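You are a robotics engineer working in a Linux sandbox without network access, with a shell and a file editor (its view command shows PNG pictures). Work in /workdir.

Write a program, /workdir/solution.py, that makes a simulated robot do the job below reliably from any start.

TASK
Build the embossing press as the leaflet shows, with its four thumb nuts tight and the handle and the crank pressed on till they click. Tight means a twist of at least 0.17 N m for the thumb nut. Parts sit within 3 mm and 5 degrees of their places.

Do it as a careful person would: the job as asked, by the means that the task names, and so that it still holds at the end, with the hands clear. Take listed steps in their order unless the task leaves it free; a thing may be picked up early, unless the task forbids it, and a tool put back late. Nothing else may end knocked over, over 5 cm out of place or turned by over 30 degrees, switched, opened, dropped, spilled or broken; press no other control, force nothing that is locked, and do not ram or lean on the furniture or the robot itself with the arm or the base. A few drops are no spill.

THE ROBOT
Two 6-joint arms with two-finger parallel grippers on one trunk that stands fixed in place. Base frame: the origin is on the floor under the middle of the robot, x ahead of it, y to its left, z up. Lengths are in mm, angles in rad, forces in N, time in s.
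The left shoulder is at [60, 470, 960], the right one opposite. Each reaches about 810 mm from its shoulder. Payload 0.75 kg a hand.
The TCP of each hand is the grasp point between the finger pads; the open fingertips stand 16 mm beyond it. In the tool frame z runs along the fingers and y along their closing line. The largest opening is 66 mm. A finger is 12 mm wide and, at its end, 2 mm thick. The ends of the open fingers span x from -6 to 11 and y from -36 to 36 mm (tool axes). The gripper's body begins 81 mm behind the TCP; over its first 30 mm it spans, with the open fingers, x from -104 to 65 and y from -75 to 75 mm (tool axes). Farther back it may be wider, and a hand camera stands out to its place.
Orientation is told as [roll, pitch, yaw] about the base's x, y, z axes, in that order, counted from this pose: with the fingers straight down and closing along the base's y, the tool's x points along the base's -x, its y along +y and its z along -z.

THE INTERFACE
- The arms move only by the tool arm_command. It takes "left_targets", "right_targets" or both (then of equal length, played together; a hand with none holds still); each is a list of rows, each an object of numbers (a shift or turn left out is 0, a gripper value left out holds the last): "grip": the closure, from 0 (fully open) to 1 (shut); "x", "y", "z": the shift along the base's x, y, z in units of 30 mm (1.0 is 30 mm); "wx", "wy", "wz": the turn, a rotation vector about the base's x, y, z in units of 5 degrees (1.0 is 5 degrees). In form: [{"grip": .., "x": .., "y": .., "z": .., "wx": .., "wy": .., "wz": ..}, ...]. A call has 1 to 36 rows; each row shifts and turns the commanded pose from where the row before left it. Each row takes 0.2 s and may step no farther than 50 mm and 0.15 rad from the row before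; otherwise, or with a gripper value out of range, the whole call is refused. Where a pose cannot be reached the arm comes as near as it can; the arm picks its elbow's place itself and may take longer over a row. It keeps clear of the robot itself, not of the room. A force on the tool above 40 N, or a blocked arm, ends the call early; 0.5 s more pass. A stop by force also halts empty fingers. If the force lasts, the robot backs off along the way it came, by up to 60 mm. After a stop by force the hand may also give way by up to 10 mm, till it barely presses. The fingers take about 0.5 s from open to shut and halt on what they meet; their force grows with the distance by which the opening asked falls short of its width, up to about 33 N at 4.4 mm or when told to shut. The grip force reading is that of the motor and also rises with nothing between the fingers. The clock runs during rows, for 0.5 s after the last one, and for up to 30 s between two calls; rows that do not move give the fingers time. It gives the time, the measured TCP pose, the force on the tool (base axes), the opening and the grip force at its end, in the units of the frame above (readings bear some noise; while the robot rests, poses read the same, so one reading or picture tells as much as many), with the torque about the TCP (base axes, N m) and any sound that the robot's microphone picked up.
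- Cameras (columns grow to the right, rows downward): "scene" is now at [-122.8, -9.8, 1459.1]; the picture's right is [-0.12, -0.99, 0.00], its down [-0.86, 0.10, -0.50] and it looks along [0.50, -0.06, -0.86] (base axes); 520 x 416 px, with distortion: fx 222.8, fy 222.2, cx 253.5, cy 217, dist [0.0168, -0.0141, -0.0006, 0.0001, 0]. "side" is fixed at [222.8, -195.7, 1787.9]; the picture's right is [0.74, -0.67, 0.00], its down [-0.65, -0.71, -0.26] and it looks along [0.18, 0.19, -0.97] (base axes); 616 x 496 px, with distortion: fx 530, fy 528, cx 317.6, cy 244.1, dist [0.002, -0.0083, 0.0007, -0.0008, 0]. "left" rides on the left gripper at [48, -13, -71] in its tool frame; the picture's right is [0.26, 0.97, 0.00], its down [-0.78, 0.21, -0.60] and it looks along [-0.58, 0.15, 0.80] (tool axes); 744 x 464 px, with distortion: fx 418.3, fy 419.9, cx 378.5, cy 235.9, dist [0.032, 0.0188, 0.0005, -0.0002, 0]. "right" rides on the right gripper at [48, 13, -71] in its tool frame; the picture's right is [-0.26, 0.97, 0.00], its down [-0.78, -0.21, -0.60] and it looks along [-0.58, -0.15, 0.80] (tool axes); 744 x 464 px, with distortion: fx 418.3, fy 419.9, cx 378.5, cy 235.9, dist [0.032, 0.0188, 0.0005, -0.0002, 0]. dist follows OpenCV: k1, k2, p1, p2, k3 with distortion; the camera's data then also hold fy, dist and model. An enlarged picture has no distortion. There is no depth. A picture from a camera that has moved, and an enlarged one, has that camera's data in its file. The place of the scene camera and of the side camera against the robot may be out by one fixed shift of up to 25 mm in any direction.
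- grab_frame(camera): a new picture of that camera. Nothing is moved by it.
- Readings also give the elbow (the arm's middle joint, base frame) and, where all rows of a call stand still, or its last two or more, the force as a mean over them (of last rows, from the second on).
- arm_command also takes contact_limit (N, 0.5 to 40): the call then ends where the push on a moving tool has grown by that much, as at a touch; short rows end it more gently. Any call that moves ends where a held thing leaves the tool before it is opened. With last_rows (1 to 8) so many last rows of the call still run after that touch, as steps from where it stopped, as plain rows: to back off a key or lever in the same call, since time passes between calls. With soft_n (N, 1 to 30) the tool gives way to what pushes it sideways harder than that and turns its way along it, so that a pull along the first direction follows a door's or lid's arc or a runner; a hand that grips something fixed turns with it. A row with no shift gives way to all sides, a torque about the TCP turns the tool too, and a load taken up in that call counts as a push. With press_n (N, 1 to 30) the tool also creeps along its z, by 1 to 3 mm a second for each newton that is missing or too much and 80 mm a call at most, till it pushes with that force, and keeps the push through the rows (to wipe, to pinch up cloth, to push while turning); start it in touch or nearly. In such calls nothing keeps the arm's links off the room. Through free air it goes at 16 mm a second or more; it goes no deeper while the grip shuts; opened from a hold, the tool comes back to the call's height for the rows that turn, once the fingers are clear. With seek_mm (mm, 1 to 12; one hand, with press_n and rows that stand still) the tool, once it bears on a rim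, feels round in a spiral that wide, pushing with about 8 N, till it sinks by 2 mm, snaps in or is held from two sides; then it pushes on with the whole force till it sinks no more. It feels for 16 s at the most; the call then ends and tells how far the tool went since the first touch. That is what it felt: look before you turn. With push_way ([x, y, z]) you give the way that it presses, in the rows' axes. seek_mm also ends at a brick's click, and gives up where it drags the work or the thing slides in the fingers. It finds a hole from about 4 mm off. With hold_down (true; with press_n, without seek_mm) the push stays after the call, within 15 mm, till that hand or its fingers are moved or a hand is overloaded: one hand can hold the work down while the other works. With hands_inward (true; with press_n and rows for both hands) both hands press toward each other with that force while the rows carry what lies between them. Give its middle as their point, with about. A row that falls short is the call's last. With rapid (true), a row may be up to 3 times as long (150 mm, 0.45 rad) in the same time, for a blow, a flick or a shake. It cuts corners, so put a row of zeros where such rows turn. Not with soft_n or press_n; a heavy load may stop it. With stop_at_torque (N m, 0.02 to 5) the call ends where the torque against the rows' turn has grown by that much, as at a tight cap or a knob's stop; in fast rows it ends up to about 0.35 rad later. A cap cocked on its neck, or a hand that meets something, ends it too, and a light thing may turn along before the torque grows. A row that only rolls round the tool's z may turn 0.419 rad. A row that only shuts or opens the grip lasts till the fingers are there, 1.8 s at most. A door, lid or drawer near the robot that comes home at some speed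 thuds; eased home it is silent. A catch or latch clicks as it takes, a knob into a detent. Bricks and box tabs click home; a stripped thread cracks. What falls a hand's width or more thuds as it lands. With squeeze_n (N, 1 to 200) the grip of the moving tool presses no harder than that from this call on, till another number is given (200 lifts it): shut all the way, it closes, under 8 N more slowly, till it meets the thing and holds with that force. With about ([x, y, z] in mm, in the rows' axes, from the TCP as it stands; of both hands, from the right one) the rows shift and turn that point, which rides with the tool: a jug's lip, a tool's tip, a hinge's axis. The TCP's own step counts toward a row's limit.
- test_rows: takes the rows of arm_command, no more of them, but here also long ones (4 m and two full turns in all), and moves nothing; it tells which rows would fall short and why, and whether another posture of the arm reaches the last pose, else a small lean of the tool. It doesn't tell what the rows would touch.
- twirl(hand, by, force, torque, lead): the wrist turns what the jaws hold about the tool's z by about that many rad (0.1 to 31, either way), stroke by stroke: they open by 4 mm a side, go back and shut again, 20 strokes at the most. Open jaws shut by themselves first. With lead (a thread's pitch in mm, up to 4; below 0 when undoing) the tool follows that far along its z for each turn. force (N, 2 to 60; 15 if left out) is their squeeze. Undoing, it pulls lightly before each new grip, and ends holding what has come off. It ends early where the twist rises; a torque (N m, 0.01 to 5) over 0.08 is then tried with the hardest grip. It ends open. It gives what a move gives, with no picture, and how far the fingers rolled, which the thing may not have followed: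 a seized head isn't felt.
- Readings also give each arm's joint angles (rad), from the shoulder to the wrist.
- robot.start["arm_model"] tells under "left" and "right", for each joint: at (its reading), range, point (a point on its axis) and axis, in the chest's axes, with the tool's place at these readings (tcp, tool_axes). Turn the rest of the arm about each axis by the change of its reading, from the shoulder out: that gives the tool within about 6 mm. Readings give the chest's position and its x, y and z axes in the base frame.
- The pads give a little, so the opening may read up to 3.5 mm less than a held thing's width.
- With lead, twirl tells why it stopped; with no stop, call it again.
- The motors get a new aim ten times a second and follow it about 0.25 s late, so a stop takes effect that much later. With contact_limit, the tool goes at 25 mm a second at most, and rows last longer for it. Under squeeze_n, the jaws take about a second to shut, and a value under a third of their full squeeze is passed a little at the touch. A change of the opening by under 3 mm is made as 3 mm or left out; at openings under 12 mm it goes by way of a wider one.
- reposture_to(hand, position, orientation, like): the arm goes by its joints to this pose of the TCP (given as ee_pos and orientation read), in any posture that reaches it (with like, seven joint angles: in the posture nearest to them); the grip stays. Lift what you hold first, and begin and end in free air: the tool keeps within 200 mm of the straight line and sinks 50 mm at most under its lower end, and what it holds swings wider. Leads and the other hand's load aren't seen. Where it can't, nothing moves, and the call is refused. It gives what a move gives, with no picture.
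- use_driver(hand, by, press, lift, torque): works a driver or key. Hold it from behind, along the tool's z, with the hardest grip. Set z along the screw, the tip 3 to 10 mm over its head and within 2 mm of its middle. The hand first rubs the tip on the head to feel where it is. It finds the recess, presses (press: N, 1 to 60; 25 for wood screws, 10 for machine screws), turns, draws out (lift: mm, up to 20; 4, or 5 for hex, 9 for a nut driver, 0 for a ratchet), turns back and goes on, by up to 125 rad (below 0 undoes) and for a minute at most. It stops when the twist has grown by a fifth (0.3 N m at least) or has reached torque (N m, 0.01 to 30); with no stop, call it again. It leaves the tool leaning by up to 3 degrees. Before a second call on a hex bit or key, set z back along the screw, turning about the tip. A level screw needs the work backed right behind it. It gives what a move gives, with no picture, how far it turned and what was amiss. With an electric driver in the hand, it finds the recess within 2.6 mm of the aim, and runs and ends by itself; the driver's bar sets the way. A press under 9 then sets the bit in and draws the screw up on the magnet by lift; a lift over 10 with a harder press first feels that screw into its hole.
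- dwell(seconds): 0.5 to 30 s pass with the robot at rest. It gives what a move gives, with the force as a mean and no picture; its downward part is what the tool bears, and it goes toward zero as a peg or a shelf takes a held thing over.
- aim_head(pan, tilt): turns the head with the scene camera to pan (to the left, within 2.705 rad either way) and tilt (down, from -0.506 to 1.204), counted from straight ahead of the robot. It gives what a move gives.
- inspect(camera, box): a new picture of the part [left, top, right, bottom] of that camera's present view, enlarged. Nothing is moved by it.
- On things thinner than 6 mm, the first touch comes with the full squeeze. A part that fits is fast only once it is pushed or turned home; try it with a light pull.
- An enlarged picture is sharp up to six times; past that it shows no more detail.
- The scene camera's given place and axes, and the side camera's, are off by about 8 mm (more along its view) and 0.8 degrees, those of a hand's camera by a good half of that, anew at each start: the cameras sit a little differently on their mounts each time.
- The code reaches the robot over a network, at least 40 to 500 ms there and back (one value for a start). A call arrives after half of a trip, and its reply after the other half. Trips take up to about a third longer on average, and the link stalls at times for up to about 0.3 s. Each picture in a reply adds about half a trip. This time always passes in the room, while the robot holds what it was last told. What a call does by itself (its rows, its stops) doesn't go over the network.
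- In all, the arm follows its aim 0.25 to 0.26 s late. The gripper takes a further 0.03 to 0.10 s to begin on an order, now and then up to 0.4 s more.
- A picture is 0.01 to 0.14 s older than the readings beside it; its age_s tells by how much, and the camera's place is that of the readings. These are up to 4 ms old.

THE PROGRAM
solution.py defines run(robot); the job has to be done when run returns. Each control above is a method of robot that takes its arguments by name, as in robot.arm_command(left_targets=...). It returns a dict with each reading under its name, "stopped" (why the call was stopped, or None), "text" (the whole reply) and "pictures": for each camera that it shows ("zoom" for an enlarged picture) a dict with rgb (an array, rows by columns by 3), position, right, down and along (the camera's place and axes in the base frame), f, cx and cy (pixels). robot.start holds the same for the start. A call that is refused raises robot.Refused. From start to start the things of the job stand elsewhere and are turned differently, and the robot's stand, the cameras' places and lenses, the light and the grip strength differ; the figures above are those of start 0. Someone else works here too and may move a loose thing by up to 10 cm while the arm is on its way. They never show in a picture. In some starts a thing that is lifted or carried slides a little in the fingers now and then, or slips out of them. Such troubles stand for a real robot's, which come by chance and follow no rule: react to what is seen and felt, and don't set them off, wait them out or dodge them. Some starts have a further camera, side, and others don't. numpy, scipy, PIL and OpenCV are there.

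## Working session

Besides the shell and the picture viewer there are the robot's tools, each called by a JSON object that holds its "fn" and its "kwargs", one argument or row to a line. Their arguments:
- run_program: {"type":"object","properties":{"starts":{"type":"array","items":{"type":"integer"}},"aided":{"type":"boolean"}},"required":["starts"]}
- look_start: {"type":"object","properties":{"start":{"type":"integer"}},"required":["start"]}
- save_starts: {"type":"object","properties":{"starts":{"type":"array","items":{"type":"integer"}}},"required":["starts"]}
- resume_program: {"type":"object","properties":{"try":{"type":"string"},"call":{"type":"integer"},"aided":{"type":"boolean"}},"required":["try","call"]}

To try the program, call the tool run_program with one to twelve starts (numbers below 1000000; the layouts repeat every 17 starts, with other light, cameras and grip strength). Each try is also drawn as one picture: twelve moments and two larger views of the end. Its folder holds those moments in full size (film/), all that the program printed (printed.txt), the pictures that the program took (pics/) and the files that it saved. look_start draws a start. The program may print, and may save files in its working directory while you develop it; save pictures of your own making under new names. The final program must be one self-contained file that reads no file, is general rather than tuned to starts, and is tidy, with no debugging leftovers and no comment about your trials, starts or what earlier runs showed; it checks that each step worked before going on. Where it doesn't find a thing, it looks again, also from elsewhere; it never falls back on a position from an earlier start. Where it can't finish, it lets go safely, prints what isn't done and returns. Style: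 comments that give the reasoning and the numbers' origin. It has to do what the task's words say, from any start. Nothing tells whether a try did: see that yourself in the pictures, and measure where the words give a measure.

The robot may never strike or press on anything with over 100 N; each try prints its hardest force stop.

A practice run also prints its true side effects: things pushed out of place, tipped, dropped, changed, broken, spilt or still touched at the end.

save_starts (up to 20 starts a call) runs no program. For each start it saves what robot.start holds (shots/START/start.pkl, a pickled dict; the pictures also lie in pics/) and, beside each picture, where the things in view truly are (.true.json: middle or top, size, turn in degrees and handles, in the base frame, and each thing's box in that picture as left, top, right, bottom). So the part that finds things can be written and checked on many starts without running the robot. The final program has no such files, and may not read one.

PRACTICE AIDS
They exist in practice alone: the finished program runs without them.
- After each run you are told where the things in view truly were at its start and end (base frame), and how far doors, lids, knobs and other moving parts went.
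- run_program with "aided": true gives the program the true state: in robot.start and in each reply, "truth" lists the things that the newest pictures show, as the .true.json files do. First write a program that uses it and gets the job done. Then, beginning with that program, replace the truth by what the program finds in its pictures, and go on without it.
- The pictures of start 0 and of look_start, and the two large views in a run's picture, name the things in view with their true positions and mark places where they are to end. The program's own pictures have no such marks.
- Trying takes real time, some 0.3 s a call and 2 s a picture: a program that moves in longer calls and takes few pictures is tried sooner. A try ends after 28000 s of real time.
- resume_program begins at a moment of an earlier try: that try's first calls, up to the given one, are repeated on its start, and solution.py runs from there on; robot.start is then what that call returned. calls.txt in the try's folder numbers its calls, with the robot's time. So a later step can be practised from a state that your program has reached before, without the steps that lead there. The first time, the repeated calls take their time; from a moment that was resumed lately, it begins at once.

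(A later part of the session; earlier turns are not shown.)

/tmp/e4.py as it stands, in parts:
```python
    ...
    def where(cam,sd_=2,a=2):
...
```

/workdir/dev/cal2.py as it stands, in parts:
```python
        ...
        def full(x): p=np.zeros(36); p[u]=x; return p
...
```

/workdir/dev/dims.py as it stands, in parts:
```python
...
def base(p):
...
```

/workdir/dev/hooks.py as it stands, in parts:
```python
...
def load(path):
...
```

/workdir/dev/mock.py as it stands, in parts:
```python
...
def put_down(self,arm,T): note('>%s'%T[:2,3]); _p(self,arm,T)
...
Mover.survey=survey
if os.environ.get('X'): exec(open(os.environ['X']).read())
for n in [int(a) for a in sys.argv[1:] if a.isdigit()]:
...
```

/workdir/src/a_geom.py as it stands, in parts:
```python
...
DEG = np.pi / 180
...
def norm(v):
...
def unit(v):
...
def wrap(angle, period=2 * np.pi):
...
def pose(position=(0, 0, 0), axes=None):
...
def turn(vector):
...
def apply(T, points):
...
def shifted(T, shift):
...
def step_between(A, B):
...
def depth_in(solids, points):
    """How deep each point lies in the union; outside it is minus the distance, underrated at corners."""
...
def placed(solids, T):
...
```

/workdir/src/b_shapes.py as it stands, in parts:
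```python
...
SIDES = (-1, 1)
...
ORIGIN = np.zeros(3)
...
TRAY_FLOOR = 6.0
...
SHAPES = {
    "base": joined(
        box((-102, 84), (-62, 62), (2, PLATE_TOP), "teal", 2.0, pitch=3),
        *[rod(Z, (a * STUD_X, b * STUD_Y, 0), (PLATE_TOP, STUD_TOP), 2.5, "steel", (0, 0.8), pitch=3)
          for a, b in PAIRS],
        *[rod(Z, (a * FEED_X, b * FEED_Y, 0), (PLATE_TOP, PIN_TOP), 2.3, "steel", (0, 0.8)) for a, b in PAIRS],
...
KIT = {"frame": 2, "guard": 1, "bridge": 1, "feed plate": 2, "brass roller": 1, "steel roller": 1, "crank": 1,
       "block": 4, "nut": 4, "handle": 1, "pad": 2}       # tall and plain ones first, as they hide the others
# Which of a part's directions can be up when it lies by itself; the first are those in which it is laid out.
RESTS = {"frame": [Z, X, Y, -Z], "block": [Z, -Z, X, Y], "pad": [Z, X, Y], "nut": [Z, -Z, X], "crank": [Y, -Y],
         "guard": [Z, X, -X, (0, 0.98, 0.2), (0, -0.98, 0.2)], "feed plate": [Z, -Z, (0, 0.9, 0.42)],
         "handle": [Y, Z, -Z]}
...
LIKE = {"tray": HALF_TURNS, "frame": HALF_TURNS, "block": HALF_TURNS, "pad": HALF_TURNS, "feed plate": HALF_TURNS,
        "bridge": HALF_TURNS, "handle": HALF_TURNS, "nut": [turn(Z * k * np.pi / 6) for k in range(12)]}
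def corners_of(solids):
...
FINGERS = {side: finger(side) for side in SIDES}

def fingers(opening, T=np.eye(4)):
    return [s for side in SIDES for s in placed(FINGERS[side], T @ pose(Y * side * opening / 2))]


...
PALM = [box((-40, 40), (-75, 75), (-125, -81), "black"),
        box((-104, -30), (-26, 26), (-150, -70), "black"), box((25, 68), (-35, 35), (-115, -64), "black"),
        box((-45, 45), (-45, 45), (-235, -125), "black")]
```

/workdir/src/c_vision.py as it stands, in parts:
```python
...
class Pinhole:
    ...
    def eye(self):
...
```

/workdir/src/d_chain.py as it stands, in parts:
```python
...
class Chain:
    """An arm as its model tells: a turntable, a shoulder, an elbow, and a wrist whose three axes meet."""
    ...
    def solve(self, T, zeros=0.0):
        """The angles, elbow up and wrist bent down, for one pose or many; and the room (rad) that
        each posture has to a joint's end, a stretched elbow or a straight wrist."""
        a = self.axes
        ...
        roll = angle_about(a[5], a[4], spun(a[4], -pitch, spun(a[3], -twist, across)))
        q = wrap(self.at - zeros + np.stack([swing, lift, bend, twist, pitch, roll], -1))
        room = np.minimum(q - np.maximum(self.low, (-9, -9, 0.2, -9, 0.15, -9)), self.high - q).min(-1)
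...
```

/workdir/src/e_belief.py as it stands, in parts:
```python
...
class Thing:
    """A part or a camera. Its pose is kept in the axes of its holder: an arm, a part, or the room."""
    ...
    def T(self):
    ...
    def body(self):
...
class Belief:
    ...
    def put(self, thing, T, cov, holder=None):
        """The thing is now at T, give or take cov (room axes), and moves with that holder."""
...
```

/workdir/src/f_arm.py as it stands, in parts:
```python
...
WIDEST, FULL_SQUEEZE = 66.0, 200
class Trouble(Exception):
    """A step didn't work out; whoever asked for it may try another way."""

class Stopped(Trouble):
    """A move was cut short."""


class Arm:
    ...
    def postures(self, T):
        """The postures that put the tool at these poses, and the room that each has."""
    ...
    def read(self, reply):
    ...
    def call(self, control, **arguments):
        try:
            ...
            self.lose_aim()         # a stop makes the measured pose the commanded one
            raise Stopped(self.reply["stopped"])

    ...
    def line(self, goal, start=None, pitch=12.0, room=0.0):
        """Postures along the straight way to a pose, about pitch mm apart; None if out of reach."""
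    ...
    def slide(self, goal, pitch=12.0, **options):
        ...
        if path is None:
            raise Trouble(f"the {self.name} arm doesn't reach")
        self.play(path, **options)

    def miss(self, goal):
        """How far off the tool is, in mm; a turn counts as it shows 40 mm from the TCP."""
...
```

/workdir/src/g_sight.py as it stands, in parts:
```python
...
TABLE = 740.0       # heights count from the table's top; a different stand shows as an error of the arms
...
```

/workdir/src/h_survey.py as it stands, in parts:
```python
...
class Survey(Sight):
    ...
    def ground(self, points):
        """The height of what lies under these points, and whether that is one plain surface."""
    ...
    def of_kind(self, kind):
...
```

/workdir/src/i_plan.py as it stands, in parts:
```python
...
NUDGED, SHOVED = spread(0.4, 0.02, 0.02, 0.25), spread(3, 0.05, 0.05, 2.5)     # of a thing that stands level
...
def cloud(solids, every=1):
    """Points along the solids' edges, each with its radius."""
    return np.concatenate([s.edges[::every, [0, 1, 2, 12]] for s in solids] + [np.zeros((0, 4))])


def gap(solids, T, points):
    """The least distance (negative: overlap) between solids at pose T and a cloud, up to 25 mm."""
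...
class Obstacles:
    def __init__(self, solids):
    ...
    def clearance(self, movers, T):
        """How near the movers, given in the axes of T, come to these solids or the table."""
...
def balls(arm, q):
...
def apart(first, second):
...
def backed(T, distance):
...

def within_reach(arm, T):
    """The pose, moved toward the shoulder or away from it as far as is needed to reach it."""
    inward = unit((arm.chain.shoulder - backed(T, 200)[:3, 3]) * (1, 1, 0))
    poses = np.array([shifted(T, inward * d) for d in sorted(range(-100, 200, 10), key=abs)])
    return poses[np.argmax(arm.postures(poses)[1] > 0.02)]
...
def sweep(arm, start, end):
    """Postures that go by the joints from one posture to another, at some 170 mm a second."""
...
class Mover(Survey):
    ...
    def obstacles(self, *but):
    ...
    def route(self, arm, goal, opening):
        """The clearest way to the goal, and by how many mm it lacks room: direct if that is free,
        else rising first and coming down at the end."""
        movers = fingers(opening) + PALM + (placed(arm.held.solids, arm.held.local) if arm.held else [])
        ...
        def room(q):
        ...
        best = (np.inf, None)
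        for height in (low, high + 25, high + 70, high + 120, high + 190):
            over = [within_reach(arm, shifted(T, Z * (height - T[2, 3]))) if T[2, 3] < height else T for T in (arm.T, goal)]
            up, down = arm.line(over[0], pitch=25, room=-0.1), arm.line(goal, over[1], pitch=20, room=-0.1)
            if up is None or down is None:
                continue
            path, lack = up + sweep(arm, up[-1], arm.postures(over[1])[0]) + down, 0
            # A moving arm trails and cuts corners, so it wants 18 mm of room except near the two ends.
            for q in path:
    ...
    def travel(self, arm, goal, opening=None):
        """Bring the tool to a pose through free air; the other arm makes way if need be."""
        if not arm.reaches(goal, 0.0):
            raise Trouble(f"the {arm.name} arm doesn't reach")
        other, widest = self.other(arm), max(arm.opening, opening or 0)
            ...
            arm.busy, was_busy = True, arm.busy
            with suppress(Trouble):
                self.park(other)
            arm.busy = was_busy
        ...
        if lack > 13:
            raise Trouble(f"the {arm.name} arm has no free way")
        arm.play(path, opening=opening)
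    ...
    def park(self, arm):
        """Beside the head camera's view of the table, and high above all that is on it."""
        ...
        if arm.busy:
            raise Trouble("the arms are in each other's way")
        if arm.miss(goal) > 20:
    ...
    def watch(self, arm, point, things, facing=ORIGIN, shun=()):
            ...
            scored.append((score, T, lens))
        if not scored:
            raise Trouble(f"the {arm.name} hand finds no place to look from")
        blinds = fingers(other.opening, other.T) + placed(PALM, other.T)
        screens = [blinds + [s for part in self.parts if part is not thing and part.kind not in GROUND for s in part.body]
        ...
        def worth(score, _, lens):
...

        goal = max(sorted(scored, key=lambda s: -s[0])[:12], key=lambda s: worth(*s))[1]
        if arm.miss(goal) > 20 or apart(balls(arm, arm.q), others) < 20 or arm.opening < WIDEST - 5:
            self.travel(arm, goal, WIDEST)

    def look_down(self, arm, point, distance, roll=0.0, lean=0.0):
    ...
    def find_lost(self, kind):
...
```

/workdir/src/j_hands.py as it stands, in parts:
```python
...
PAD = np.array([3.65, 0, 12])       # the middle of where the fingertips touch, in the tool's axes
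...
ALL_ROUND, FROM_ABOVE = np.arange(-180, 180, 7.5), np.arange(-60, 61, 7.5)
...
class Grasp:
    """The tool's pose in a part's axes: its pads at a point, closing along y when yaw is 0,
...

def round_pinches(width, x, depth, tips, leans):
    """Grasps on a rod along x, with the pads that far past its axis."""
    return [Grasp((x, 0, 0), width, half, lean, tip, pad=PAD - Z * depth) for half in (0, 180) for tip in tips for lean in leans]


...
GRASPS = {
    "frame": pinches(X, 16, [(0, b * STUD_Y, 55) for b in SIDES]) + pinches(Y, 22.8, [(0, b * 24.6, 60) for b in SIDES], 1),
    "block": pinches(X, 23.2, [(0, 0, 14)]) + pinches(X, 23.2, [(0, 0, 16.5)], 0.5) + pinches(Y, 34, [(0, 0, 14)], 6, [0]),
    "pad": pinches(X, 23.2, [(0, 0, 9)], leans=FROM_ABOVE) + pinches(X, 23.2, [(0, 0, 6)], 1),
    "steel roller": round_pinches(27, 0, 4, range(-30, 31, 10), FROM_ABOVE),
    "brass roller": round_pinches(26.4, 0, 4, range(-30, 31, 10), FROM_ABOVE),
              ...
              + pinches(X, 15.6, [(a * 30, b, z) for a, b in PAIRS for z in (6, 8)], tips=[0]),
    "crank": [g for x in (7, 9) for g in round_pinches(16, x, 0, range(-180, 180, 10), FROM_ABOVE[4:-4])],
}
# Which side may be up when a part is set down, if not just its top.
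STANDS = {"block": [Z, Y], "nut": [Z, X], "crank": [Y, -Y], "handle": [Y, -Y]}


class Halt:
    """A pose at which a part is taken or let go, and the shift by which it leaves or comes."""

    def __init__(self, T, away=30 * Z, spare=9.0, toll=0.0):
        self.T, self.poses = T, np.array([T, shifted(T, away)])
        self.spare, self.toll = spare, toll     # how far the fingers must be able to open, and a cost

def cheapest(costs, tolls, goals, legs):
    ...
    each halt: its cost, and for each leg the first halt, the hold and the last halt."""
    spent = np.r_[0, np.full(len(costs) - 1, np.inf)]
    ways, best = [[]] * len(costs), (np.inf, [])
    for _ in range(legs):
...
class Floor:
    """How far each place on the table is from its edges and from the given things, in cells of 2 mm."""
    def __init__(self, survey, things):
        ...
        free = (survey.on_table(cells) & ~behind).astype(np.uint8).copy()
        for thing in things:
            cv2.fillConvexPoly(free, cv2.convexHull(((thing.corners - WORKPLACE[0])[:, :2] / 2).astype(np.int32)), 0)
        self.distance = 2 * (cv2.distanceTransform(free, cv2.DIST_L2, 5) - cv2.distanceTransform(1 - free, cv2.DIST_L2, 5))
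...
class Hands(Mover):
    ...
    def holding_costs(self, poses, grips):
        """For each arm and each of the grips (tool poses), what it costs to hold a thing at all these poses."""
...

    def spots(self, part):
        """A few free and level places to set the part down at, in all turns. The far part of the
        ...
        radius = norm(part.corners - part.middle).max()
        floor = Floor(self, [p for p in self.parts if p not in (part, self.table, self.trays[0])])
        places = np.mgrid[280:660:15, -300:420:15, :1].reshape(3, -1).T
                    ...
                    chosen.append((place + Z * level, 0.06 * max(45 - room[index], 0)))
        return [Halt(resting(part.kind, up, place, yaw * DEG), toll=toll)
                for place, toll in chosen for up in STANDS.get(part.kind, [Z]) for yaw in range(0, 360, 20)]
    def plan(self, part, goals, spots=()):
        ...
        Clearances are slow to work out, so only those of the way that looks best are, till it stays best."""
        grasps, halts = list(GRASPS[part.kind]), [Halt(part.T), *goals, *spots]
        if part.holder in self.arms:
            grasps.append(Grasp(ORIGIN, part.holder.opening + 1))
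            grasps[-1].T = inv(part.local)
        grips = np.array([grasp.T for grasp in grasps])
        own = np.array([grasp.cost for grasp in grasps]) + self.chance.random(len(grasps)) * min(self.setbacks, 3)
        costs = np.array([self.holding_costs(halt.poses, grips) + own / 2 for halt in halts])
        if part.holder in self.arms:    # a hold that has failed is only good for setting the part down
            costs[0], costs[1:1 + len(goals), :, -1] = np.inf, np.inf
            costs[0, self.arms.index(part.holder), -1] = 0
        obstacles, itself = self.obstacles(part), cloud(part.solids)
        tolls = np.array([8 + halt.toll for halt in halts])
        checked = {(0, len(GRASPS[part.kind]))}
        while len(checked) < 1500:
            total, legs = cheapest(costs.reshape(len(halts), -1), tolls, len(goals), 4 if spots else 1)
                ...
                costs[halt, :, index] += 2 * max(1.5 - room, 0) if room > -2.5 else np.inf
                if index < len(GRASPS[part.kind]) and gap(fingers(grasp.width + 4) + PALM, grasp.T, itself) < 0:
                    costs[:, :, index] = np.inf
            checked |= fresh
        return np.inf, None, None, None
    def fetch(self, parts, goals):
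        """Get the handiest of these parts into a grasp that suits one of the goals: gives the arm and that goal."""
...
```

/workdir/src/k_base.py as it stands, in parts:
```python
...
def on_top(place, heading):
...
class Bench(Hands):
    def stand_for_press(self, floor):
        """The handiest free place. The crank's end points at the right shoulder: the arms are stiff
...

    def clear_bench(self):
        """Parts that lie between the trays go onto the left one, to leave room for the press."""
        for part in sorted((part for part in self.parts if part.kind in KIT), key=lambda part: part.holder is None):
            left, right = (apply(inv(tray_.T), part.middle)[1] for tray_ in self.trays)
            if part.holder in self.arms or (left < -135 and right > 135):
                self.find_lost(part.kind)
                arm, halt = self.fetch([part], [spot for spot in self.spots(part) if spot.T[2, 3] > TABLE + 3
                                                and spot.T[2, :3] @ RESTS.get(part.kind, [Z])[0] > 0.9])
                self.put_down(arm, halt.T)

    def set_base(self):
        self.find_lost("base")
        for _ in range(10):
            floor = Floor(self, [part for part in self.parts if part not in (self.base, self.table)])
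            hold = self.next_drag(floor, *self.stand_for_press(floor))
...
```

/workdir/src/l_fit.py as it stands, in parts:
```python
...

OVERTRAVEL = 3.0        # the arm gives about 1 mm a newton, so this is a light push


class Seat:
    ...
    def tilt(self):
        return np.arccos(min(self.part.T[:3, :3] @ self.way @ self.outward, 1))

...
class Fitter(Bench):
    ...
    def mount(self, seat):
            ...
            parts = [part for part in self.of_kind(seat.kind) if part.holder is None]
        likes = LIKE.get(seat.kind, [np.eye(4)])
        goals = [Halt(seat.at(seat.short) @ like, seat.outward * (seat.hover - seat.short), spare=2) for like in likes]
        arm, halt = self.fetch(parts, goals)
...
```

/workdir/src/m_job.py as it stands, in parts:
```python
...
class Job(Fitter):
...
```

```bash
cd /workdir; python - <<'E'
p='src/i_plan.py'; s=open(p).read()
s=s.replace('''        else rising first and coming down at the end."""''','''        else rising first and coming down at the end, else also drawing in toward the shoulder."""''')
s=s.replace('''        for height in (low, high + 25, high + 70, high + 120, high + 190):
            over = [within_reach(arm, shifted(T, Z * (height - T[2, 3]))) if T[2, 3] < height else T for T in (arm.T, goal)]
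            up, down = arm.line(over[0], pitch=25, room=-0.1), arm.line(goal, over[1], pitch=20, room=-0.1)
            if up is None or down is None:
                continue
            path, lack = up + sweep(arm, up[-1], arm.postures(over[1])[0]) + down, 0
''','''
        def way_out(T, height, pull):
            over = within_reach(arm, shifted(T, Z * (height - T[2, 3]))) if T[2, 3] < height else T
            inner = within_reach(arm, shifted(over, pull * inward(arm, over)))
            legs = [arm.line(b, a, pitch=22, room=-0.1) for a, b in ((T, over), (over, inner)) if norm(a[:3, 3] - b[:3, 3]) > 1]
            return None if None in legs else sum(legs, [arm.postures(T)[0]])

        for pull, height in itertools.product((0, 120, 240), (low, high + 25, high + 70, high + 120, high + 190)):
            up, down = way_out(arm.T, height, pull), way_out(goal, height, pull)
            if up is None or down is None:
                continue
            up[0] = arm.q
            path, lack = up[1:-1] + sweep(arm, up[-1], down[-1]) + down[::-1], 0
''')
s=s.replace('''def within_reach(arm, T):
    """The pose, moved toward the shoulder or away from it as far as is needed to reach it."""
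    inward = unit((arm.chain.shoulder - backed(T, 200)[:3, 3]) * (1, 1, 0))
    poses = np.array([shifted(T, inward * d) for d''','''def inward(arm, T):
    return unit((arm.chain.shoulder - apply(T, arm.chain.wrist_in_tool)) * (1, 1, 0))


def within_reach(arm, T):
    """The pose, moved toward the shoulder or away from it as far as is needed to reach it."""
    poses = np.array([shifted(T, inward(arm, T) * d) for d''')
s=s.replace('''        goal = max(sorted(scored, key=lambda s: -s[0])[:12], key=lambda s: worth(*s))[1]
        if arm.miss(goal) > 20 or apart(balls(arm, arm.q), others) < 20 or arm.opening < WIDEST - 5:
            self.travel(arm, goal, WIDEST)
''','''        for _, goal, _ in sorted(sorted(scored, key=lambda s: -s[0])[:16], key=lambda s: -worth(*s)):
            with suppress(NoWay):
                return self.travel(arm, goal, WIDEST)
        raise NoWay(f"the {arm.name} hand finds no place to look from")
''')
s=s.replace('''        if not scored:
            raise Trouble(f"the {arm.name} hand finds no place to look from")
''','')
s=s.replace('''            raise Trouble(f"the {arm.name} arm has no free way")''','''            raise NoWay(f"the {arm.name} arm has no free way")''')
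s=s.replace('''            raise Trouble("the arms are in each other's way")''','''            raise NoWay("the arms are in each other's way")''')
s=s.replace('''            raise Trouble(f"the {arm.name} arm doesn't reach")''','''            raise NoWay(f"the {arm.name} arm doesn't reach")''')
s=s.replace('''        raise Trouble(f"the {arm.name} hand finds no place to look from")''','''        raise NoWay(f"the {arm.name} hand finds no place to look from")''')
s=s.replace('''            with suppress(Trouble):
                self.park(other)''','''            with suppress(NoWay):
                self.park(other)''')
open(p,'w').write(s)
p='src/f_arm.py'; s=open(p).read()
s=s.replace('''class Stopped(Trouble):
    """A move was cut short."""
''','''class NoWay(Trouble):
    """A move wasn't begun, for lack of reach or room."""
''').replace('raise Stopped(','raise Trouble(').replace('''raise Trouble(f"the {self.name} arm doesn't reach")''','''raise NoWay(f"the {self.name} arm doesn't reach")''')
open(p,'w').write(s)
p='src/j_hands.py'; s=open(p).read()
s=s.replace("range(-30, 31, 10), FROM_ABOVE),","range(-60, 61, 10), FROM_ABOVE),")
s=s.replace('''        if part.holder in self.arms:    # a hold that has failed is only good for setting the part down
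            costs[0], costs[1:1 + len(goals), :, -1] = np.inf, np.inf
''','''        if part.holder in self.arms:    # a hold that has failed twice is better given up
            costs[1:1 + len(goals), :, -1] += 8 * self.setbacks
            costs[0] = np.inf
''')
s=s.replace("    def spots(self, part):","    def spots(self, part, *shun):").replace("floor = Floor(self, [p for p in self.parts if p not in (part, self.table, self.trays[0])])","floor = Floor(self, [p for p in (*self.parts, *shun) if p not in (part, self.table, self.trays[0])])")
s=s.replace('''        for thing in things:
            cv2.fillConvexPoly''','''        for thing in (thing for thing in things if not thing.lost):
            cv2.fillConvexPoly''')
open(p,'w').write(s)
p='src/l_fit.py'; s=open(p).read()
s=s.replace('''        likes = LIKE.get(seat.kind, [np.eye(4)])
''','''        likes = ROLLS if "roller" in seat.kind else LIKE.get(seat.kind, [np.eye(4)])
''').replace('''so this is a light push
''','''so this is a light push
ROLLS = [turn(X * angle * DEG) for angle in (0, -20, 20, -40, 40, -60, 60)]
''')
s=s.replace('''        return np.arccos(min(self.part.T[:3, :3] @ self.way @ self.outward, 1))''','''        if "roller" in self.kind:
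            return abs(self.part.T[2, 0])
        return np.arccos(min(self.part.T[:3, :3] @ self.way @ self.outward, 1))''')
open(p,'w').write(s)
p='src/k_base.py'; s=open(p).read()
a=s.index("    def clear_bench(self):"); b=s.index("    def set_base(self):")
s=s[:a]+'''    def clear_bench(self):
        """Move the parts that lie on the table where the base has to pass or to stand."""
        place = self.stand_for_press(Floor(self, self.trays))[0]
        way = [Thing("base", on_top(at, np.exp(1j * yaw))) for yaw in np.arange(0, 360, 30) * DEG
               for at in np.linspace(complex(*self.base.T[:2, 3]), place, 3)]
        swept = [s for thing in way for s in thing.body[:1]]
        for part in sorted(self.parts, key=lambda part: part.holder is None):
            if part.kind in KIT and (part.holder or (self.ground(part.corners)[0] < TABLE + TRAY_FLOOR
                                                     and gap(swept, np.eye(4), cloud(part.body)) < 10)):
                self.find_lost(part.kind)
                arm, halt = self.fetch([part], self.spots(part, *way))
                self.put_down(arm, halt.T)

'''+s[b:]
open(p,'w').write(s)
E
export OMP_NUM_THREADS=1 OPENBLAS_NUM_THREADS=1; (timeout 550 python dev/mock.py 5 1 2 > /tmp/m1.txt 2>&1 &  timeout 550 python dev/mock.py 11 3 4 > /tmp/m2.txt 2>&1; wait); cat /tmp/m1.txt /tmp/m2.txt
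```

```text
## 5 149s cpu 1710s sim blo:L0>[445. 165.] bas:L0 bas:R0 AT [351.  -6.] -117 fra:L0>0 fra:L0>0 blo:L7>8 blo:L15>15 ste:R1>0(0.1) blo:L0>0 blo:L7>8 bra:R0>0 pad:L0>0(-0.3) pad:L7>7(1.0) gua:L0>0 fee:R27>27(0.7) fee:R30>28(0.7) bri:R0>0 nut:L0>0 turn:L1/338 nut:L0>0 turn:L1/338 nut:L0>0 turn:L1/330 nut:L14>15 turn:R1/338 !!there is no way to take the crank !!there is no way to take the crank FAILED
## 1 116s cpu 1763s sim blo:L15>[415. 375.] bas:R15 bas:R30 AT [465. -71.] -130 fra:L22>22 fra:L30>30 blo:L30>30 blo:L38>38 ste:R20>0(0.1) blo:L23>22 blo:L30>30 bra:R0>0 pad:L22>22(-1.7) pad:L30>30(-0.1) gua:L30>30(-1.4) fee:R27>27(0.8) fee:R31>31(0.6) bri:R0>0 nut:L37>38 turn:R24/112 nut:L30>30 turn:R1/330 nut:L15>15 turn:R24/112 nut:L31(-0.1)>[400.  45.] nut:R15>15 turn:R1/330 !!there is no way to take the crank !!there is no way to take the crank FAILED
## 2 134s cpu 1603s sim bas:R15 AT [378. -72.] -127 fra:L8>7 fra:L23>22 blo:L15>15 blo:L22>23 ste:R0>0(0.1) blo:L15>15 blo:L23>22 bra:R0>0 pad:L7>7(-0.7) pad:L23>23 gua:L9>9 fee:R27>27(0.7) fee:R28>27(0.8) bri:R0>0 nut:L15>15 turn:R1/330 nut:L15>15 turn:R1/330 nut:L0>0 turn:R1/338 nut:L30>30 turn:R1/330 !!there is no way to take the crank !!there is no way to take the crank FAILED
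## 11 19s cpu 276s sim bas:R30 bas:R30 AT [468. -16.] -128 fra:L7>7 fra:L15>15 blo:L22>23 blo:L22>22 !!there is no way to take the steel roller !!there is no way to take the steel roller FAILED
## 3 125s cpu 1690s sim blo:L8>[490. 165.] bas:R0 bas:L15 AT [388. -20.] -123 fra:L0>0 fra:L7>7 blo:L15>15 blo:L15>15 ste:R0>0(0.1) blo:L0>0 blo:L15>15 bra:R0>0 pad:L0>0(-0.3) pad:L16>16 gua:L0>0 fee:R27>27(0.7) fee:R30>28(0.7) bri:R0>0 nut:L7>8 turn:L8/165 nut:L7>8 turn:R1/338 nut:L0>0 turn:L1/330 nut:L22>23 turn:R1/330 !!there is no way to take the crank !!there is no way to take the crank FAILED
## 4 151s cpu 1636s sim blo:L0>[325. 375.] bas:R0 bas:R15 AT [377. -70.] -129 fra:L7>7 fra:L15>15 blo:L15>15 blo:L23>23 ste:R0>0(0.1) blo:L15>15 blo:L23>22 bra:R0>0 pad:L7>8(-0.6) pad:L23>23 gua:L16>16 fee:R28>27(0.7) fee:R28>27(0.8) bri:R0>0 nut:L15>15 turn:R1/330 nut:L15>15 turn:R1/330 nut:L0>0 turn:L1/338 nut:L18(0.7)>45 LACK7 turn:R1/330 !!there is no way to take the crank !!there is no way to take the crank FAILED
```

```bash
cd /workdir
python - <<'E'
p='dev/mock.py'; s=open(p).read()
s=s.replace("if os.environ.get('X')","""if os.environ.get('SKIP'):     # kinds that are just put in their seats
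    _m=Fitter.mount
    def mount(self,seat):
        if seat.kind in os.environ['SKIP'].split(','): return _m(self,seat)
        seat.part=[p for p in self.of_kind(seat.kind) if p.holder is None][0]; self.belief.put(seat.part,seat.at(-5.7*(seat.kind=='nut')),NUDGED,self.base)
    Fitter.mount=mount
    if 'nut' not in os.environ['SKIP']: Job.screw_down=lambda s,x:None
    if 'base' not in os.environ['SKIP']:
        def set_base(s): s.base.local=on_top(*s.stand_for_press(Floor(s,s.trays)))
        Bench.set_base=set_base; Mover.calibrate=lambda s:None
if os.environ.get('X')""").replace("SKIP","ONLY")
open(p,'w').write(s)
E
cat > /tmp/x2.py <<'E'
_pl=Hands.plan
def plan(self,part,goals,spots=()):
    t=time.time(); r=_pl(self,part,goals,spots)
    if spots and r[0]==np.inf and not self.setbacks:
        G=GRASPS[part.kind]; grips=np.array([g.T for g in G]); O=self.obstacles(part); it=cloud(part.solids)
        print(part.kind,part.T[:3,3],part.T[:3,:3].round(1).tolist(),'%.0fs'%(time.time()-t),{tuple(s.T[:2,3].round(-2)) for s in spots},len(spots))
        for h in [Halt(part.T)]+goals[:2]:
            c=self.holding_costs(h.poses,grips); ok=np.flatnonzero(np.isfinite(c).any(0))
            own=np.array([gap(fingers(G[i].width+4)+PALM,G[i].T,it) for i in ok]); f=np.array([O.clearance(fingers(G[i].width+h.spare),h.T@G[i].T) for i in ok]); p=np.array([O.clearance(PALM,h.T@G[i].T)-6 for i in ok])
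            good=ok[(own>=0)&(f>-2.5)&(p>-2.5)]
            print(' reach',np.isfinite(c).sum(1),'self',(own>=0).sum(),'fing',(f>-2.5).sum(),'palm',(p>-2.5).sum(),'all',np.isfinite(c[:,good]).sum(1))
            for a in (0,1): print('   ',sorted({(int(np.arctan2(-G[i].T[1,2],-G[i].T[2,2])/DEG+1000.5)-1000,int(np.sign(G[i].T[0,0]+G[i].T[0,1]))) for i in good if np.isfinite(c[a,i])}))
    return r
Hands.plan=plan
E
export OMP_NUM_THREADS=1 OPENBLAS_NUM_THREADS=1; X=/tmp/x2.py ONLY=crank python dev/mock.py 5; X=/tmp/x2.py ONLY="steel roller" python dev/mock.py 11;  X=/tmp/x2.py ONLY="handle" python dev/mock.py 5
```

```text
crank [395. 222. 756.] [[-1.0, 0.0, 0.0], [0.0, 0.0, 1.0], [0.0, 1.0, -0.0]] 42s {(np.float64(500.0), np.float64(300.0)), (np.float64(500.0), np.float64(200.0)), (np.float64(300.0), np.float64(-100.0)), (np.float64(500.0), np.float64(100.0)), (np.float64(500.0), np.float64(-0.0)), (np.float64(400.0), np.float64(-100.0)), (np.float64(300.0), np.float64(-200.0)), (np.float64(500.0), np.float64(-100.0)), (np.float64(400.0), np.float64(300.0)), (np.float64(300.0), np.float64(300.0)), (np.float64(400.0), np.float64(200.0)), (np.float64(300.0), np.float64(200.0))} 360
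 reach [400   0] self 118 fing 152 palm 270 all [45  0]
    [(70, 1), (80, -1), (80, 1), (90, -1), (90, 1), (100, -1), (100, 1), (110, -1), (110, 1)]
    []
 reach [146 398] self 274 fing 174 palm 115 all [ 0 44]
    []
    [(-10, -1), (-10, 1), (0, 1), (10, -1), (10, 1), (20, -1), (20, 1), (30, -1), (30, 1), (40, -1), (40, 1), (50, -1), (50, 1)]
## 5 93s cpu 33s sim blo:L0>[445. 165.] AT [350.  -5.] -122 !!there is no way to take the crank !!there is no way to take the crank FAILED
## 11 5s cpu 4s sim AT [470. -15.] -132 !!there is no way to take the steel roller !!there is no way to take the steel roller FAILED
## 5 3s cpu 31s sim blo:L0>[445. 165.] AT [350.  -5.] -122 !!no hand can press there e(X * 20.2, rot(Y * np.pi / 2)), pokes(0, range(0, 360, 15)), sum(a.clicks for a in self.arms), bridge)
                 ^^^^^^^^^^^^^^^^^^^^^^^^^^^^^^^^^^^^^^^^^^^^^^^^^^^^^^^^^^^^^^^^^^^^^^^^^^^^^^^^^^^^^^^^^^^^^^^^^^^^^^^^^^
  File "/workdir/dev/mock.py", line 53, in persist
    r=step(*a)
  File "/workdir/src/m_job.py", line 120, in snap_on
    self.mount(seat)
    ~~~~~~~~~~^^^^^^
  File "/workdir/dev/mock.py", line 72, in mount
    seat.part=[p for p in self.of_kind(seat.kind) if p.holder is None][0]; self.belief.put(seat.part,seat.at(-5.7*(seat.kind=='nut')),NUDGED,self.base)
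              ~~~~~~~~~~~~~~~~~~~~~~~~~~~~~~~~~~~~~~~~~~~~~~~~~~~~~~~~^^^
IndexError: list index out of range
```

```bash
cd /workdir; python - <<'E'
p='src/j_hands.py'; s=open(p).read()
s=s.replace('''def round_pinches(width, x, depth, tips, leans):
    """Grasps on a rod along x, with the pads that far past its axis."""
    return [Grasp((x, 0, 0), width, half, lean, tip, pad=PAD - Z * depth) for half in (0, 180) for tip in tips for lean in leans]
''','''def round_pinches(width, points, depth, tips, leans=FROM_ABOVE, cost=0.0):
    """Grasps on a rod along x, with the pads that far past its axis."""
    return [Grasp(point, width, half, lean, tip, cost, PAD - Z * depth)
            for point in points for half in (0, 180) for tip in tips for lean in leans]


def roller_grasps(width):
    return (round_pinches(width, [ORIGIN], 4, range(-30, 31, 10))
            + round_pinches(width, [ORIGIN], 1, range(-50, 51, 5), FROM_ABOVE[4:-4], 1))
''')
s=s.replace("round_pinches(27, 0, 4, range(-60, 61, 10), FROM_ABOVE)","roller_grasps(27)").replace("round_pinches(26.4, 0, 4, range(-60, 61, 10), FROM_ABOVE)","roller_grasps(26.4)")
s=s.replace('''[g for x in (7, 9) for g in round_pinches(16, x, 0, range(-180, 180, 10), FROM_ABOVE[4:-4])],''','''round_pinches(16, [(11, 0, 0)], 0, range(-20, 21, 10), ALL_ROUND[12:-11])
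             + round_pinches(15.6, [(33, 0, -33)], 0, range(-180, 180, 15), FROM_ABOVE),''')
s=s.replace('''"crank": [Y, -Y], "handle": [Y, -Y]}
''','''"crank": RESTS["crank"][::2], "handle": [Y, -Y]}
FINGER_CORNERS = corners_of(fingers(0))


@functools.cache
def grasps_for(kind):
    """Those grasps in which the hand meets the part with its pads alone."""
    part = cloud(SHAPES[kind], 2)
    return [grasp for grasp in GRASPS[kind] if gap(fingers(grasp.width + 4) + PALM, grasp.T, part) > 0]
''')
s=s.replace('''    def __init__(self, T, away=30 * Z, spare=9.0, toll=0.0):
        self.T, self.poses = T, np.array([T, shifted(T, away)])
''','''    def __init__(self, T, away=30 * Z, spare=9.0, toll=0.0, floor=TABLE):
        self.T, self.poses, self.floor = T, np.array([T, shifted(T, away)]), floor
''')
s=s.replace("yaw * DEG), toll=toll)","yaw * DEG), toll=toll, floor=place[2])")
s=s.replace("grasps, halts = list(GRASPS[part.kind]), [Halt(part.T), *goals, *spots]\n","grasps, halts = list(grasps_for(part.kind)), [Halt(part.T), *goals, *spots]\n        checked = {(0, len(grasps))}\n")
s=s.replace("        checked = {(0, len(GRASPS[part.kind]))}\n","")
s=s.replace('''        grips = np.array([grasp.T for grasp in grasps])
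''','''        grips, widths = np.array([grasp.T for grasp in grasps]), np.array([grasp.width for grasp in grasps])
''')
s=s.replace('''own / 2 for halt in halts])
''','''own / 2 for halt in halts], np.float32)
        for row, halt in zip(costs, halts):
            up = halt.T[2] @ grips
            lowest = (up[:, :3] @ FINGER_CORNERS.T).min(1) + up[:, 3] - np.abs(up[:, 1]) * (widths + halt.spare) / 2
            row[:, lowest < halt.floor - 1.5] = np.inf
''')
s=s.replace("        obstacles, itself = self.obstacles(part), cloud(part.solids)\n        tolls = np.array([8 + halt.toll for halt in halts])","        obstacles, tolls = self.obstacles(part), np.array([8 + halt.toll for halt in halts], np.float32)")
s=s.replace('''                if index < len(GRASPS[part.kind]) and gap(fingers(grasp.width + 4) + PALM, grasp.T, itself) < 0:
                    costs[:, :, index] = np.inf
''','')
s=s.replace("    spent = np.r_[0, np.full(len(costs) - 1, np.inf)]\n","    spent = np.array([0] + [np.inf] * (len(costs) - 1), costs.dtype)\n")
open(p,'w').write(s)
p='src/b_shapes.py'; s=open(p).read()
s=s.replace('''"crank": [Y, -Y],
''','''
         "crank": [Y, -Y, (0.92, 0, 0.4)],''').replace('[Z, -Z, X], \n','[Z, -Z, X],\n').replace('0.4)],         "guard"','0.4)], "guard"')
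s=s.replace('''def fingers(opening, T=np.eye(4)):
    return [s for side in SIDES for s in placed(FINGERS[side], T @ pose(Y * side * opening / 2))]
''','''@functools.cache
def fingers(opening):
    return [s for side in SIDES for s in placed(FINGERS[side], pose(Y * side * opening / 2))]
''')
open(p,'w').write(s)
import re
for p in ('src/g_sight.py','src/i_plan.py'):
    s=open(p).read(); s=re.sub(r'fingers\((\w+)\.opening, \w+\.T\)',r'placed(fingers(\1.opening), \1.T)',s); open(p,'w').write(s)
p='src/a_geom.py'; s=open(p).read(); s='import functools\n'+s; open(p,'w').write(s)
E
grep -n "fingers(" src/*.py | grep "T)" | cut -c1-170; grep -n -A4 "^RESTS" src/b_shapes.py
sed -i 's/if spots and r\[0\]==np.inf/if spots!=() and r[0]==np.inf/; s/GRASPS\[part.kind\]/grasps_for(part.kind)/; s/,{tuple(s.T\[:2,3\].round(-2)) for s in spots}//' /tmp/x2.py
export OMP_NUM_THREADS=1 OPENBLAS_NUM_THREADS=1; X=/tmp/x2.py ONLY=crank,handle python dev/mock.py 5; X=/tmp/x2.py ONLY="steel roller" python dev/mock.py 11
```

```text
src/g_sight.py:57:        solids = [s for arm in self.arms if thing is not arm.fingers for s in placed(fingers(arm.opening), arm.T)]
src/i_plan.py:173:        obstacles, hand = self.obstacles(), fingers(WIDEST) + PALM
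src/i_plan.py:185:        blinds = placed(fingers(other.opening), other.T) + placed(PALM, other.T)
src/i_plan.py:206:            if arm.reaches(T, 0.15) and obstacles.clearance(fingers(WIDEST) + PALM, T) > 20:
src/j_hands.py:102:    return min(obstacles.clearance(fingers(opening), T), obstacles.clearance(PALM, T) - 6)
82:RESTS = {"frame": [Z, X, Y, -Z], "block": [Z, -Z, X, Y], "pad": [Z, X, Y], "nut": [Z, -Z, X],
83-         "crank": [Y, -Y, (0.92, 0, 0.4)], "guard": [Z, X, -X, (0, 0.98, 0.2), (0, -0.98, 0.2)], "feed plate": [Z, -Z, (0, 0.9, 0.42)],
84-         "handle": [Y, Z, -Z]}
85-# The turns after which a part is as before.
86-HALF_TURNS = [np.eye(4), turn(Z * np.pi)]
crank [395. 222. 756.] [[-1.0, 0.0, 0.0], [0.0, 0.0, 1.0], [0.0, 1.0, -0.0]] 20s 360
 reach [158   8] self 159 fing 62 palm 59 all [41  0]
    [(75, -1), (75, 1), (90, -1), (90, 1), (105, -1), (105, 1)]
    []
 reach [ 84 240] self 291 fing 170 palm 39 all [ 0 35]
    []
    [(-10, -1), (-10, 1), (0, 1), (10, -1), (10, 1), (15, -1), (15, 1), (20, -1), (20, 1), (30, -1), (30, 1), (45, 1)]
## 5 48s cpu 33s sim blo:L0>[445. 165.] AT [350.  -5.] -122 !!there is no way to take the crank !!there is no way to take the crank FAILED
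## 11 7s cpu 44s sim AT [470. -15.] -132 ste:R29(0.3)>62(-2.3) !!no hand can press there e(X * 20.2, rot(Y * np.pi / 2)), pokes(0, range(0, 360, 15)), sum(a.clicks for a in self.arms), bridge)
                 ^^^^^^^^^^^^^^^^^^^^^^^^^^^^^^^^^^^^^^^^^^^^^^^^^^^^^^^^^^^^^^^^^^^^^^^^^^^^^^^^^^^^^^^^^^^^^^^^^^^^^^^^^^
  File "/workdir/dev/mock.py", line 53, in persist
    r=step(*a)
  File "/workdir/src/m_job.py", line 120, in snap_on
    self.mount(seat)
    ~~~~~~~~~~^^^^^^
  File "/workdir/dev/mock.py", line 72, in mount
    seat.part=[p for p in self.of_kind(seat.kind) if p.holder is None][0]; self.belief.put(seat.part,seat.at(-5.7*(seat.kind=='nut')),NUDGED,self.base)
              ~~~~~~~~~~~~~~~~~~~~~~~~~~~~~~~~~~~~~~~~~~~~~~~~~~~~~~~~^^^
IndexError: list index out of range
```

```bash
cd /workdir; cat > /tmp/x2.py <<'E'
_pl=Hands.plan
def plan(self,part,goals,spots=()):
    t=time.time(); r=_pl(self,part,goals,spots) if part.kind!='crank' else None
    if r is None:
        O=self.obstacles(part); it=cloud(part.solids); h=goals[0]
        for half in (0,180):
          for lean in (-60,-45,-30,-15,0,15,30,45,60):
            g=Grasp((11,0,0),16,half,lean); c=self.holding_costs(h.poses,g.T[None])
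            print(half,lean,-g.T[:3,2]*10,c.ravel(),'own %.1f f %.1f p %.1f'%(gap(fingers(20)+PALM,g.T,it),O.clearance(fingers(18),h.T@g.T),O.clearance(PALM,h.T@g.T)),self.arms[1].postures(h.T@g.T)[0]/DEG)
        print(self.arms[1].chain.low/DEG,self.arms[1].chain.high/DEG)
        sys.exit()
    return r
Hands.plan=plan
E
export OMP_NUM_THREADS=1 OPENBLAS_NUM_THREADS=1; X=/tmp/x2.py ONLY=crank,handle python dev/mock.py 5
```

```text
0 -60 [-9. -0.  5.] [ 5. inf] own 1.9 f -7.9 p -29.7 [ 58.  85.  11.   0. 144. 180.]
0 -45 [-7. -0.  7.] [ 3. inf] own 2.0 f -14.4 p -27.0 [ 58.  73.  28.   0. 124. 180.]
0 -30 [-5. -0.  9.] [ 3. inf] own 2.0 f -16.0 p -13.2 [ 58.  54.  59.   0.  97. 180.]
0 -15 [-3. -0. 10.] [ 3. inf] own 2.0 f -18.1 p -3.6 [ 58.  42.  79.   0.  74. 180.]
0 0 [-0. -0. 10.] [inf inf] own 2.0 f -6.6 p -2.2 [ 58.  33.  95.  -0.  52. 180.]
0 15 [ 3. -0. 10.] [inf inf] own 1.9 f 4.1 p 7.8 [ 58.  26. 110.  -0.  29. 180.]
0 30 [ 5. -0.  9.] [inf inf] own 2.0 f 3.8 p 8.1 [  58.   23.  122.   -0.    5. -180.]
0 45 [ 7. -0.  7.] [inf inf] own 1.8 f 3.4 p -8.3 [  58.   25.  132. -180.   22.   -0.]
0 60 [ 9. -0.  5.] [inf inf] own 1.6 f 3.3 p -21.4 [  58.   32.  137. -180.   49.   -0.]
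180 -60 [ 9. -0.  5.] [inf inf] own 1.6 f 3.3 p -17.6 [ 58.  31. 136. 180.  47. 180.]
180 -45 [ 7. -0.  7.] [inf inf] own 1.8 f 3.5 p -1.9 [ 58.  24. 131. 180.  20. 180.]
180 -30 [ 5. -0.  9.] [inf inf] own 2.0 f 3.8 p 11.8 [ 58.  23. 121.   0.   6.  -0.]
180 -15 [ 3. -0. 10.] [inf  1.] own 1.9 f 1.8 p 13.8 [ 58.  27. 108.   0.  30.  -0.]
180 0 [-0. -0. 10.] [inf  0.] own 2.0 f -11.6 p 3.8 [58. 34. 93.  0. 53. -0.]
180 15 [-3.  0. 10.] [3. 1.] own 2.0 f -16.2 p -1.3 [58. 44. 76.  0. 75. -0.]
180 30 [-5.  0.  9.] [2. 3.] own 2.0 f -16.0 p -25.0 [58. 56. 56.  0. 98. -0.]
180 45 [-7.  0.  7.] [ 3. inf] own 2.0 f -16.5 p -39.2 [ 58.  79.  17.   0. 129.  -0.]
180 60 [-9.  0.  5.] [ 5. inf] own 1.9 f -6.7 p -39.5 [ 58.  85.  11.   0. 144.  -0.]
[-175. -104.    2. -175. -105. -175.] [175.  70. 178. 175. 126. 175.]
```

```bash
cd /workdir; python - <<'E'
p='src/d_chain.py'; s=open(p).read()
a=s.index("        q = wrap(self.at - zeros")
s=s[:a]+'''        q = wrap(self.at + np.stack([swing, lift, bend, twist, pitch, roll], -1))
        q = np.where(np.abs(q[..., 3:4]) < 2, q, q * (1, 1, 1, 1, -1, 1) + (0, 0, 0, np.pi, 0, np.pi))
        straight, q = np.minimum(q[..., 2] - 0.2, np.abs(q[..., 4]) - 0.12), wrap(q - zeros)
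        room = np.minimum(np.minimum(q - self.low, self.high - q).min(-1), straight)
        return q, np.where(cosine < 1, room, -1)
'''
s=s.replace('''"""The angles, elbow up and wrist bent down, for one pose or many; and the room (rad) that
        each posture has to a joint's end, a stretched elbow or a straight wrist."""''','''"""The angles for one pose or many, with the elbow up and the forearm not rolled right over;
        and the room (rad) that each posture has to a joint's end, a stretched elbow or a straight wrist."""''')
open(p,'w').write(s)
p='src/i_plan.py'; s=open(p).read()
s=s.replace('''    """Points along the solids' edges, each with its radius."""
    return np.concatenate([s.edges[::every, [0, 1, 2, 12]] for s in solids] + [np.zeros((0, 4))])
''','''    """Balls (middle and radius) along the solids' edges and the rods' axes."""
    clouds = [solid.edges[::every, [0, 1, 2, 12]] for solid in solids]
    for solid, dots in zip(solids, clouds):
        if len(dots) and dots[-1, 3] > 3:       # so that they don't bulge out of a rod's ends
            dots[:, 3] = np.clip(depth_in([solid], dots[:, :3]), 0, dots[:, 3])
    return np.concatenate(clouds)
''')
open(p,'w').write(s)
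E
cat > /tmp/t.py <<'E'
exec(open('/workdir/dev/vis.py').read())
st=pickle.load(open('/workdir/shots/5/start.pkl','rb'))
for n in ('left','right'):
    c=Chain(st['arm_model'][n],st['chest position']); r=np.random.default_rng(0)
    Q=r.uniform([-1.5,0,.3,-1.1,-1.5,-3],[1.5,1.1,2,1.1,2,3],(2000,6)); T=np.array([c.pose(q) for q in Q]); q,room=c.solve(T)
    ok=room>0; print(c.at,np.abs(q-Q)[ok].max(0)*1e3,ok.mean(),(np.abs(q-Q).max(1)>.01)[ok].mean(), max(norm(step_between(c.pose(a),t)[:3]) for a,t in zip(q[ok],T[ok])))
print(c.axes*1000,c.points)
E
python /tmp/t.py
export OMP_NUM_THREADS=1 OPENBLAS_NUM_THREADS=1; (ONLY=crank,handle python dev/mock.py 5 3 > /tmp/m1.txt &  ONLY=crank,handle python dev/mock.py 11 1 >/tmp/m2.txt; wait); cat /tmp/m1.txt /tmp/m2.txt | cut -c1-400
```

```text
[0.69 0.07 1.52 0.   1.58 0.69] [0.29 0.49 0.99 2.73 0.53 2.64] 0.933 0.0 0.12574941838956125
[0.99 0.66 0.93 0.   1.57 0.98] [0.34 1.87 3.84 1.71 1.97 1.7 ] 0.933 0.0 0.10001176293155165
[[   0.      0.   1000.  ]
 [-834.58  550.89    0.  ]
 [-834.58  550.89    0.  ]
 [ 550.78  834.48  -16.9 ]
 [-834.58  550.89    0.5 ]
 [ -10.3   -14.7  -999.84]] [[  60.  -470.   912. ]
 [  60.  -470.   960. ]
 [ 187.4 -276.9 1160.1]
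 [ 297.6 -110.  1156.7]
 [ 352.7  -26.6 1155. ]
 [ 351.6  -28.1 1050.3]]
## 5 42s cpu 33s sim blo:L0>[445. 165.] AT [350.  -5.] -122 !!there is no way to take the crank !!there is no way to take the crank FAILED
## 3 10s cpu 125s sim blo:L8>[490. 165.] AT [385. -20.] -126 cra:L37>[343. 144.] cra:R46>30 press:L0 press:R56 !!there is no way to take the handle !!there is no way to take the handle FAILED
## 11 11s cpu 107s sim AT [470. -15.] -132 cra:L52(0.8)>[382.  60.] cra:R44>25 press:L15 press:R65 !!there is no way to take the handle !!there is no way to take the handle FAILED
## 1 11s cpu 127s sim blo:L15>[415. 375.] AT [465. -70.] -135 cra:L37>[441.  97.] cra:R38>36 press:L25 press:R60 !!there is no way to take the handle !!there is no way to take the handle FAILED
```

```bash
cd /workdir; cat > /tmp/x2.py <<'E'
_pl=Hands.plan
def plan(self,part,goals,spots=()):
    t=time.time(); r=_pl(self,part,goals,spots)
    if spots!=() and r[0]==np.inf:
        G=grasps_for(part.kind); grips=np.array([g.T for g in G]); O=self.obstacles(part)
        print(part.kind,part.T[:3,3],part.T[:3,:3].round(1).tolist(),'%.0fs'%(time.time()-t),len(spots),len(G))
        for h in [Halt(part.T)]+goals[:1]:
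            c=self.holding_costs(h.poses,grips); print('--'); seen=set()
            for i in np.flatnonzero(np.isfinite(c).any(0)):
                f=O.clearance(fingers(G[i].width+h.spare),h.T@G[i].T); p=O.clearance(PALM,h.T@G[i].T)-6; d=-G[i].T[:3,2]
                if eval(os.environ['C']): print(apply(G[i].T,PAD),d*100,'up' if (h.T@G[i].T)[2,0]>0 else 'dn',c[:,i],'f %.1f p %.0f'%(f,p),end=' | ')
        sys.exit()
    return r
Hands.plan=plan
E
export OMP_NUM_THREADS=1 OPENBLAS_NUM_THREADS=1; X=/tmp/x2.py C="abs(d[1])>.7 and d[2]>0 and G[i].width>15 and apply(G[i].T,PAD)[1]*d[1]>0" ONLY=crank,handle python dev/mock.py 3 | sed 's/\.\([] ]\)/\1/g; s/  */ /g' | cut -c1-2500
```

```text
handle [673 205 749] [[-0.8, 0.0, 0.6], [0.6, 0.0, 0.8], [0.0, 1.0, -0.0]] 1s 360 686
--
--
[-30 -1 6] [ -0 -92 38] dn [ 5 inf] f -0.4 p 19 | [-30 -1 6] [ -0 -87 50] dn [ 4 inf] f -0.3 p 19 | [-30 -1 6] [ -0 -79 61] up [ 5 inf] f -0.1 p 19 | [-30 -1 6] [ -0 -87 50] up [ 4 inf] f -0.1 p 19 | [-30 -1 6] [ -0 -92 38] up [ 5 inf] f -0.1 p 18 | [-30 -1 8] [ -0 -92 38] dn [ 5 inf] f -0.4 p 19 | [-30 -1 8] [ -0 -87 50] up [ 4 inf] f 1.9 p 19 | [-30 -1 8] [ -0 -92 38] up [ 5 inf] f 1.9 p 19 | [30 -1 6] [ -0 -92 38] dn [5 7] f -0.4 p 19 | [30 -1 6] [ -0 -87 50] dn [5 5] f -0.3 p 19 | [30 -1 6] [ -0 -79 61] up [4 4] f -0.1 p 10 | [30 -1 6] [ -0 -87 50] up [5 5] f -0.1 p 4 | [30 -1 6] [ -0 -92 38] up [5 7] f -0.1 p 6 | [30 -1 8] [ -0 -92 38] dn [5 7] f -0.4 p 19 | [30 -1 8] [ -0 -87 50] up [5 5] f 1.9 p 4 | [30 -1 8] [ -0 -92 38] up [5 7] f 1.9 p 6 | [30 1 6] [ 0 79 61] up [inf 4] f -0.1 p 19 | [30 1 6] [ 0 87 50] up [inf 5] f -0.1 p 19 | [30 1 6] [ 0 92 38] up [inf 7] f -0.1 p 19 | [30 1 6] [ 0 92 38] dn [inf 7] f -0.4 p 19 | [30 1 6] [ 0 87 50] dn [inf 5] f -0.3 p 19 | [30 1 8] [ 0 87 50] up [inf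 5] f 1.9 p 19 | [30 1 8] [ 0 92 38] up [inf 7] f 1.9 p 19 | [30 1 8] [ 0 92 38] dn [inf 7] f -0.4 p 19 | 
```

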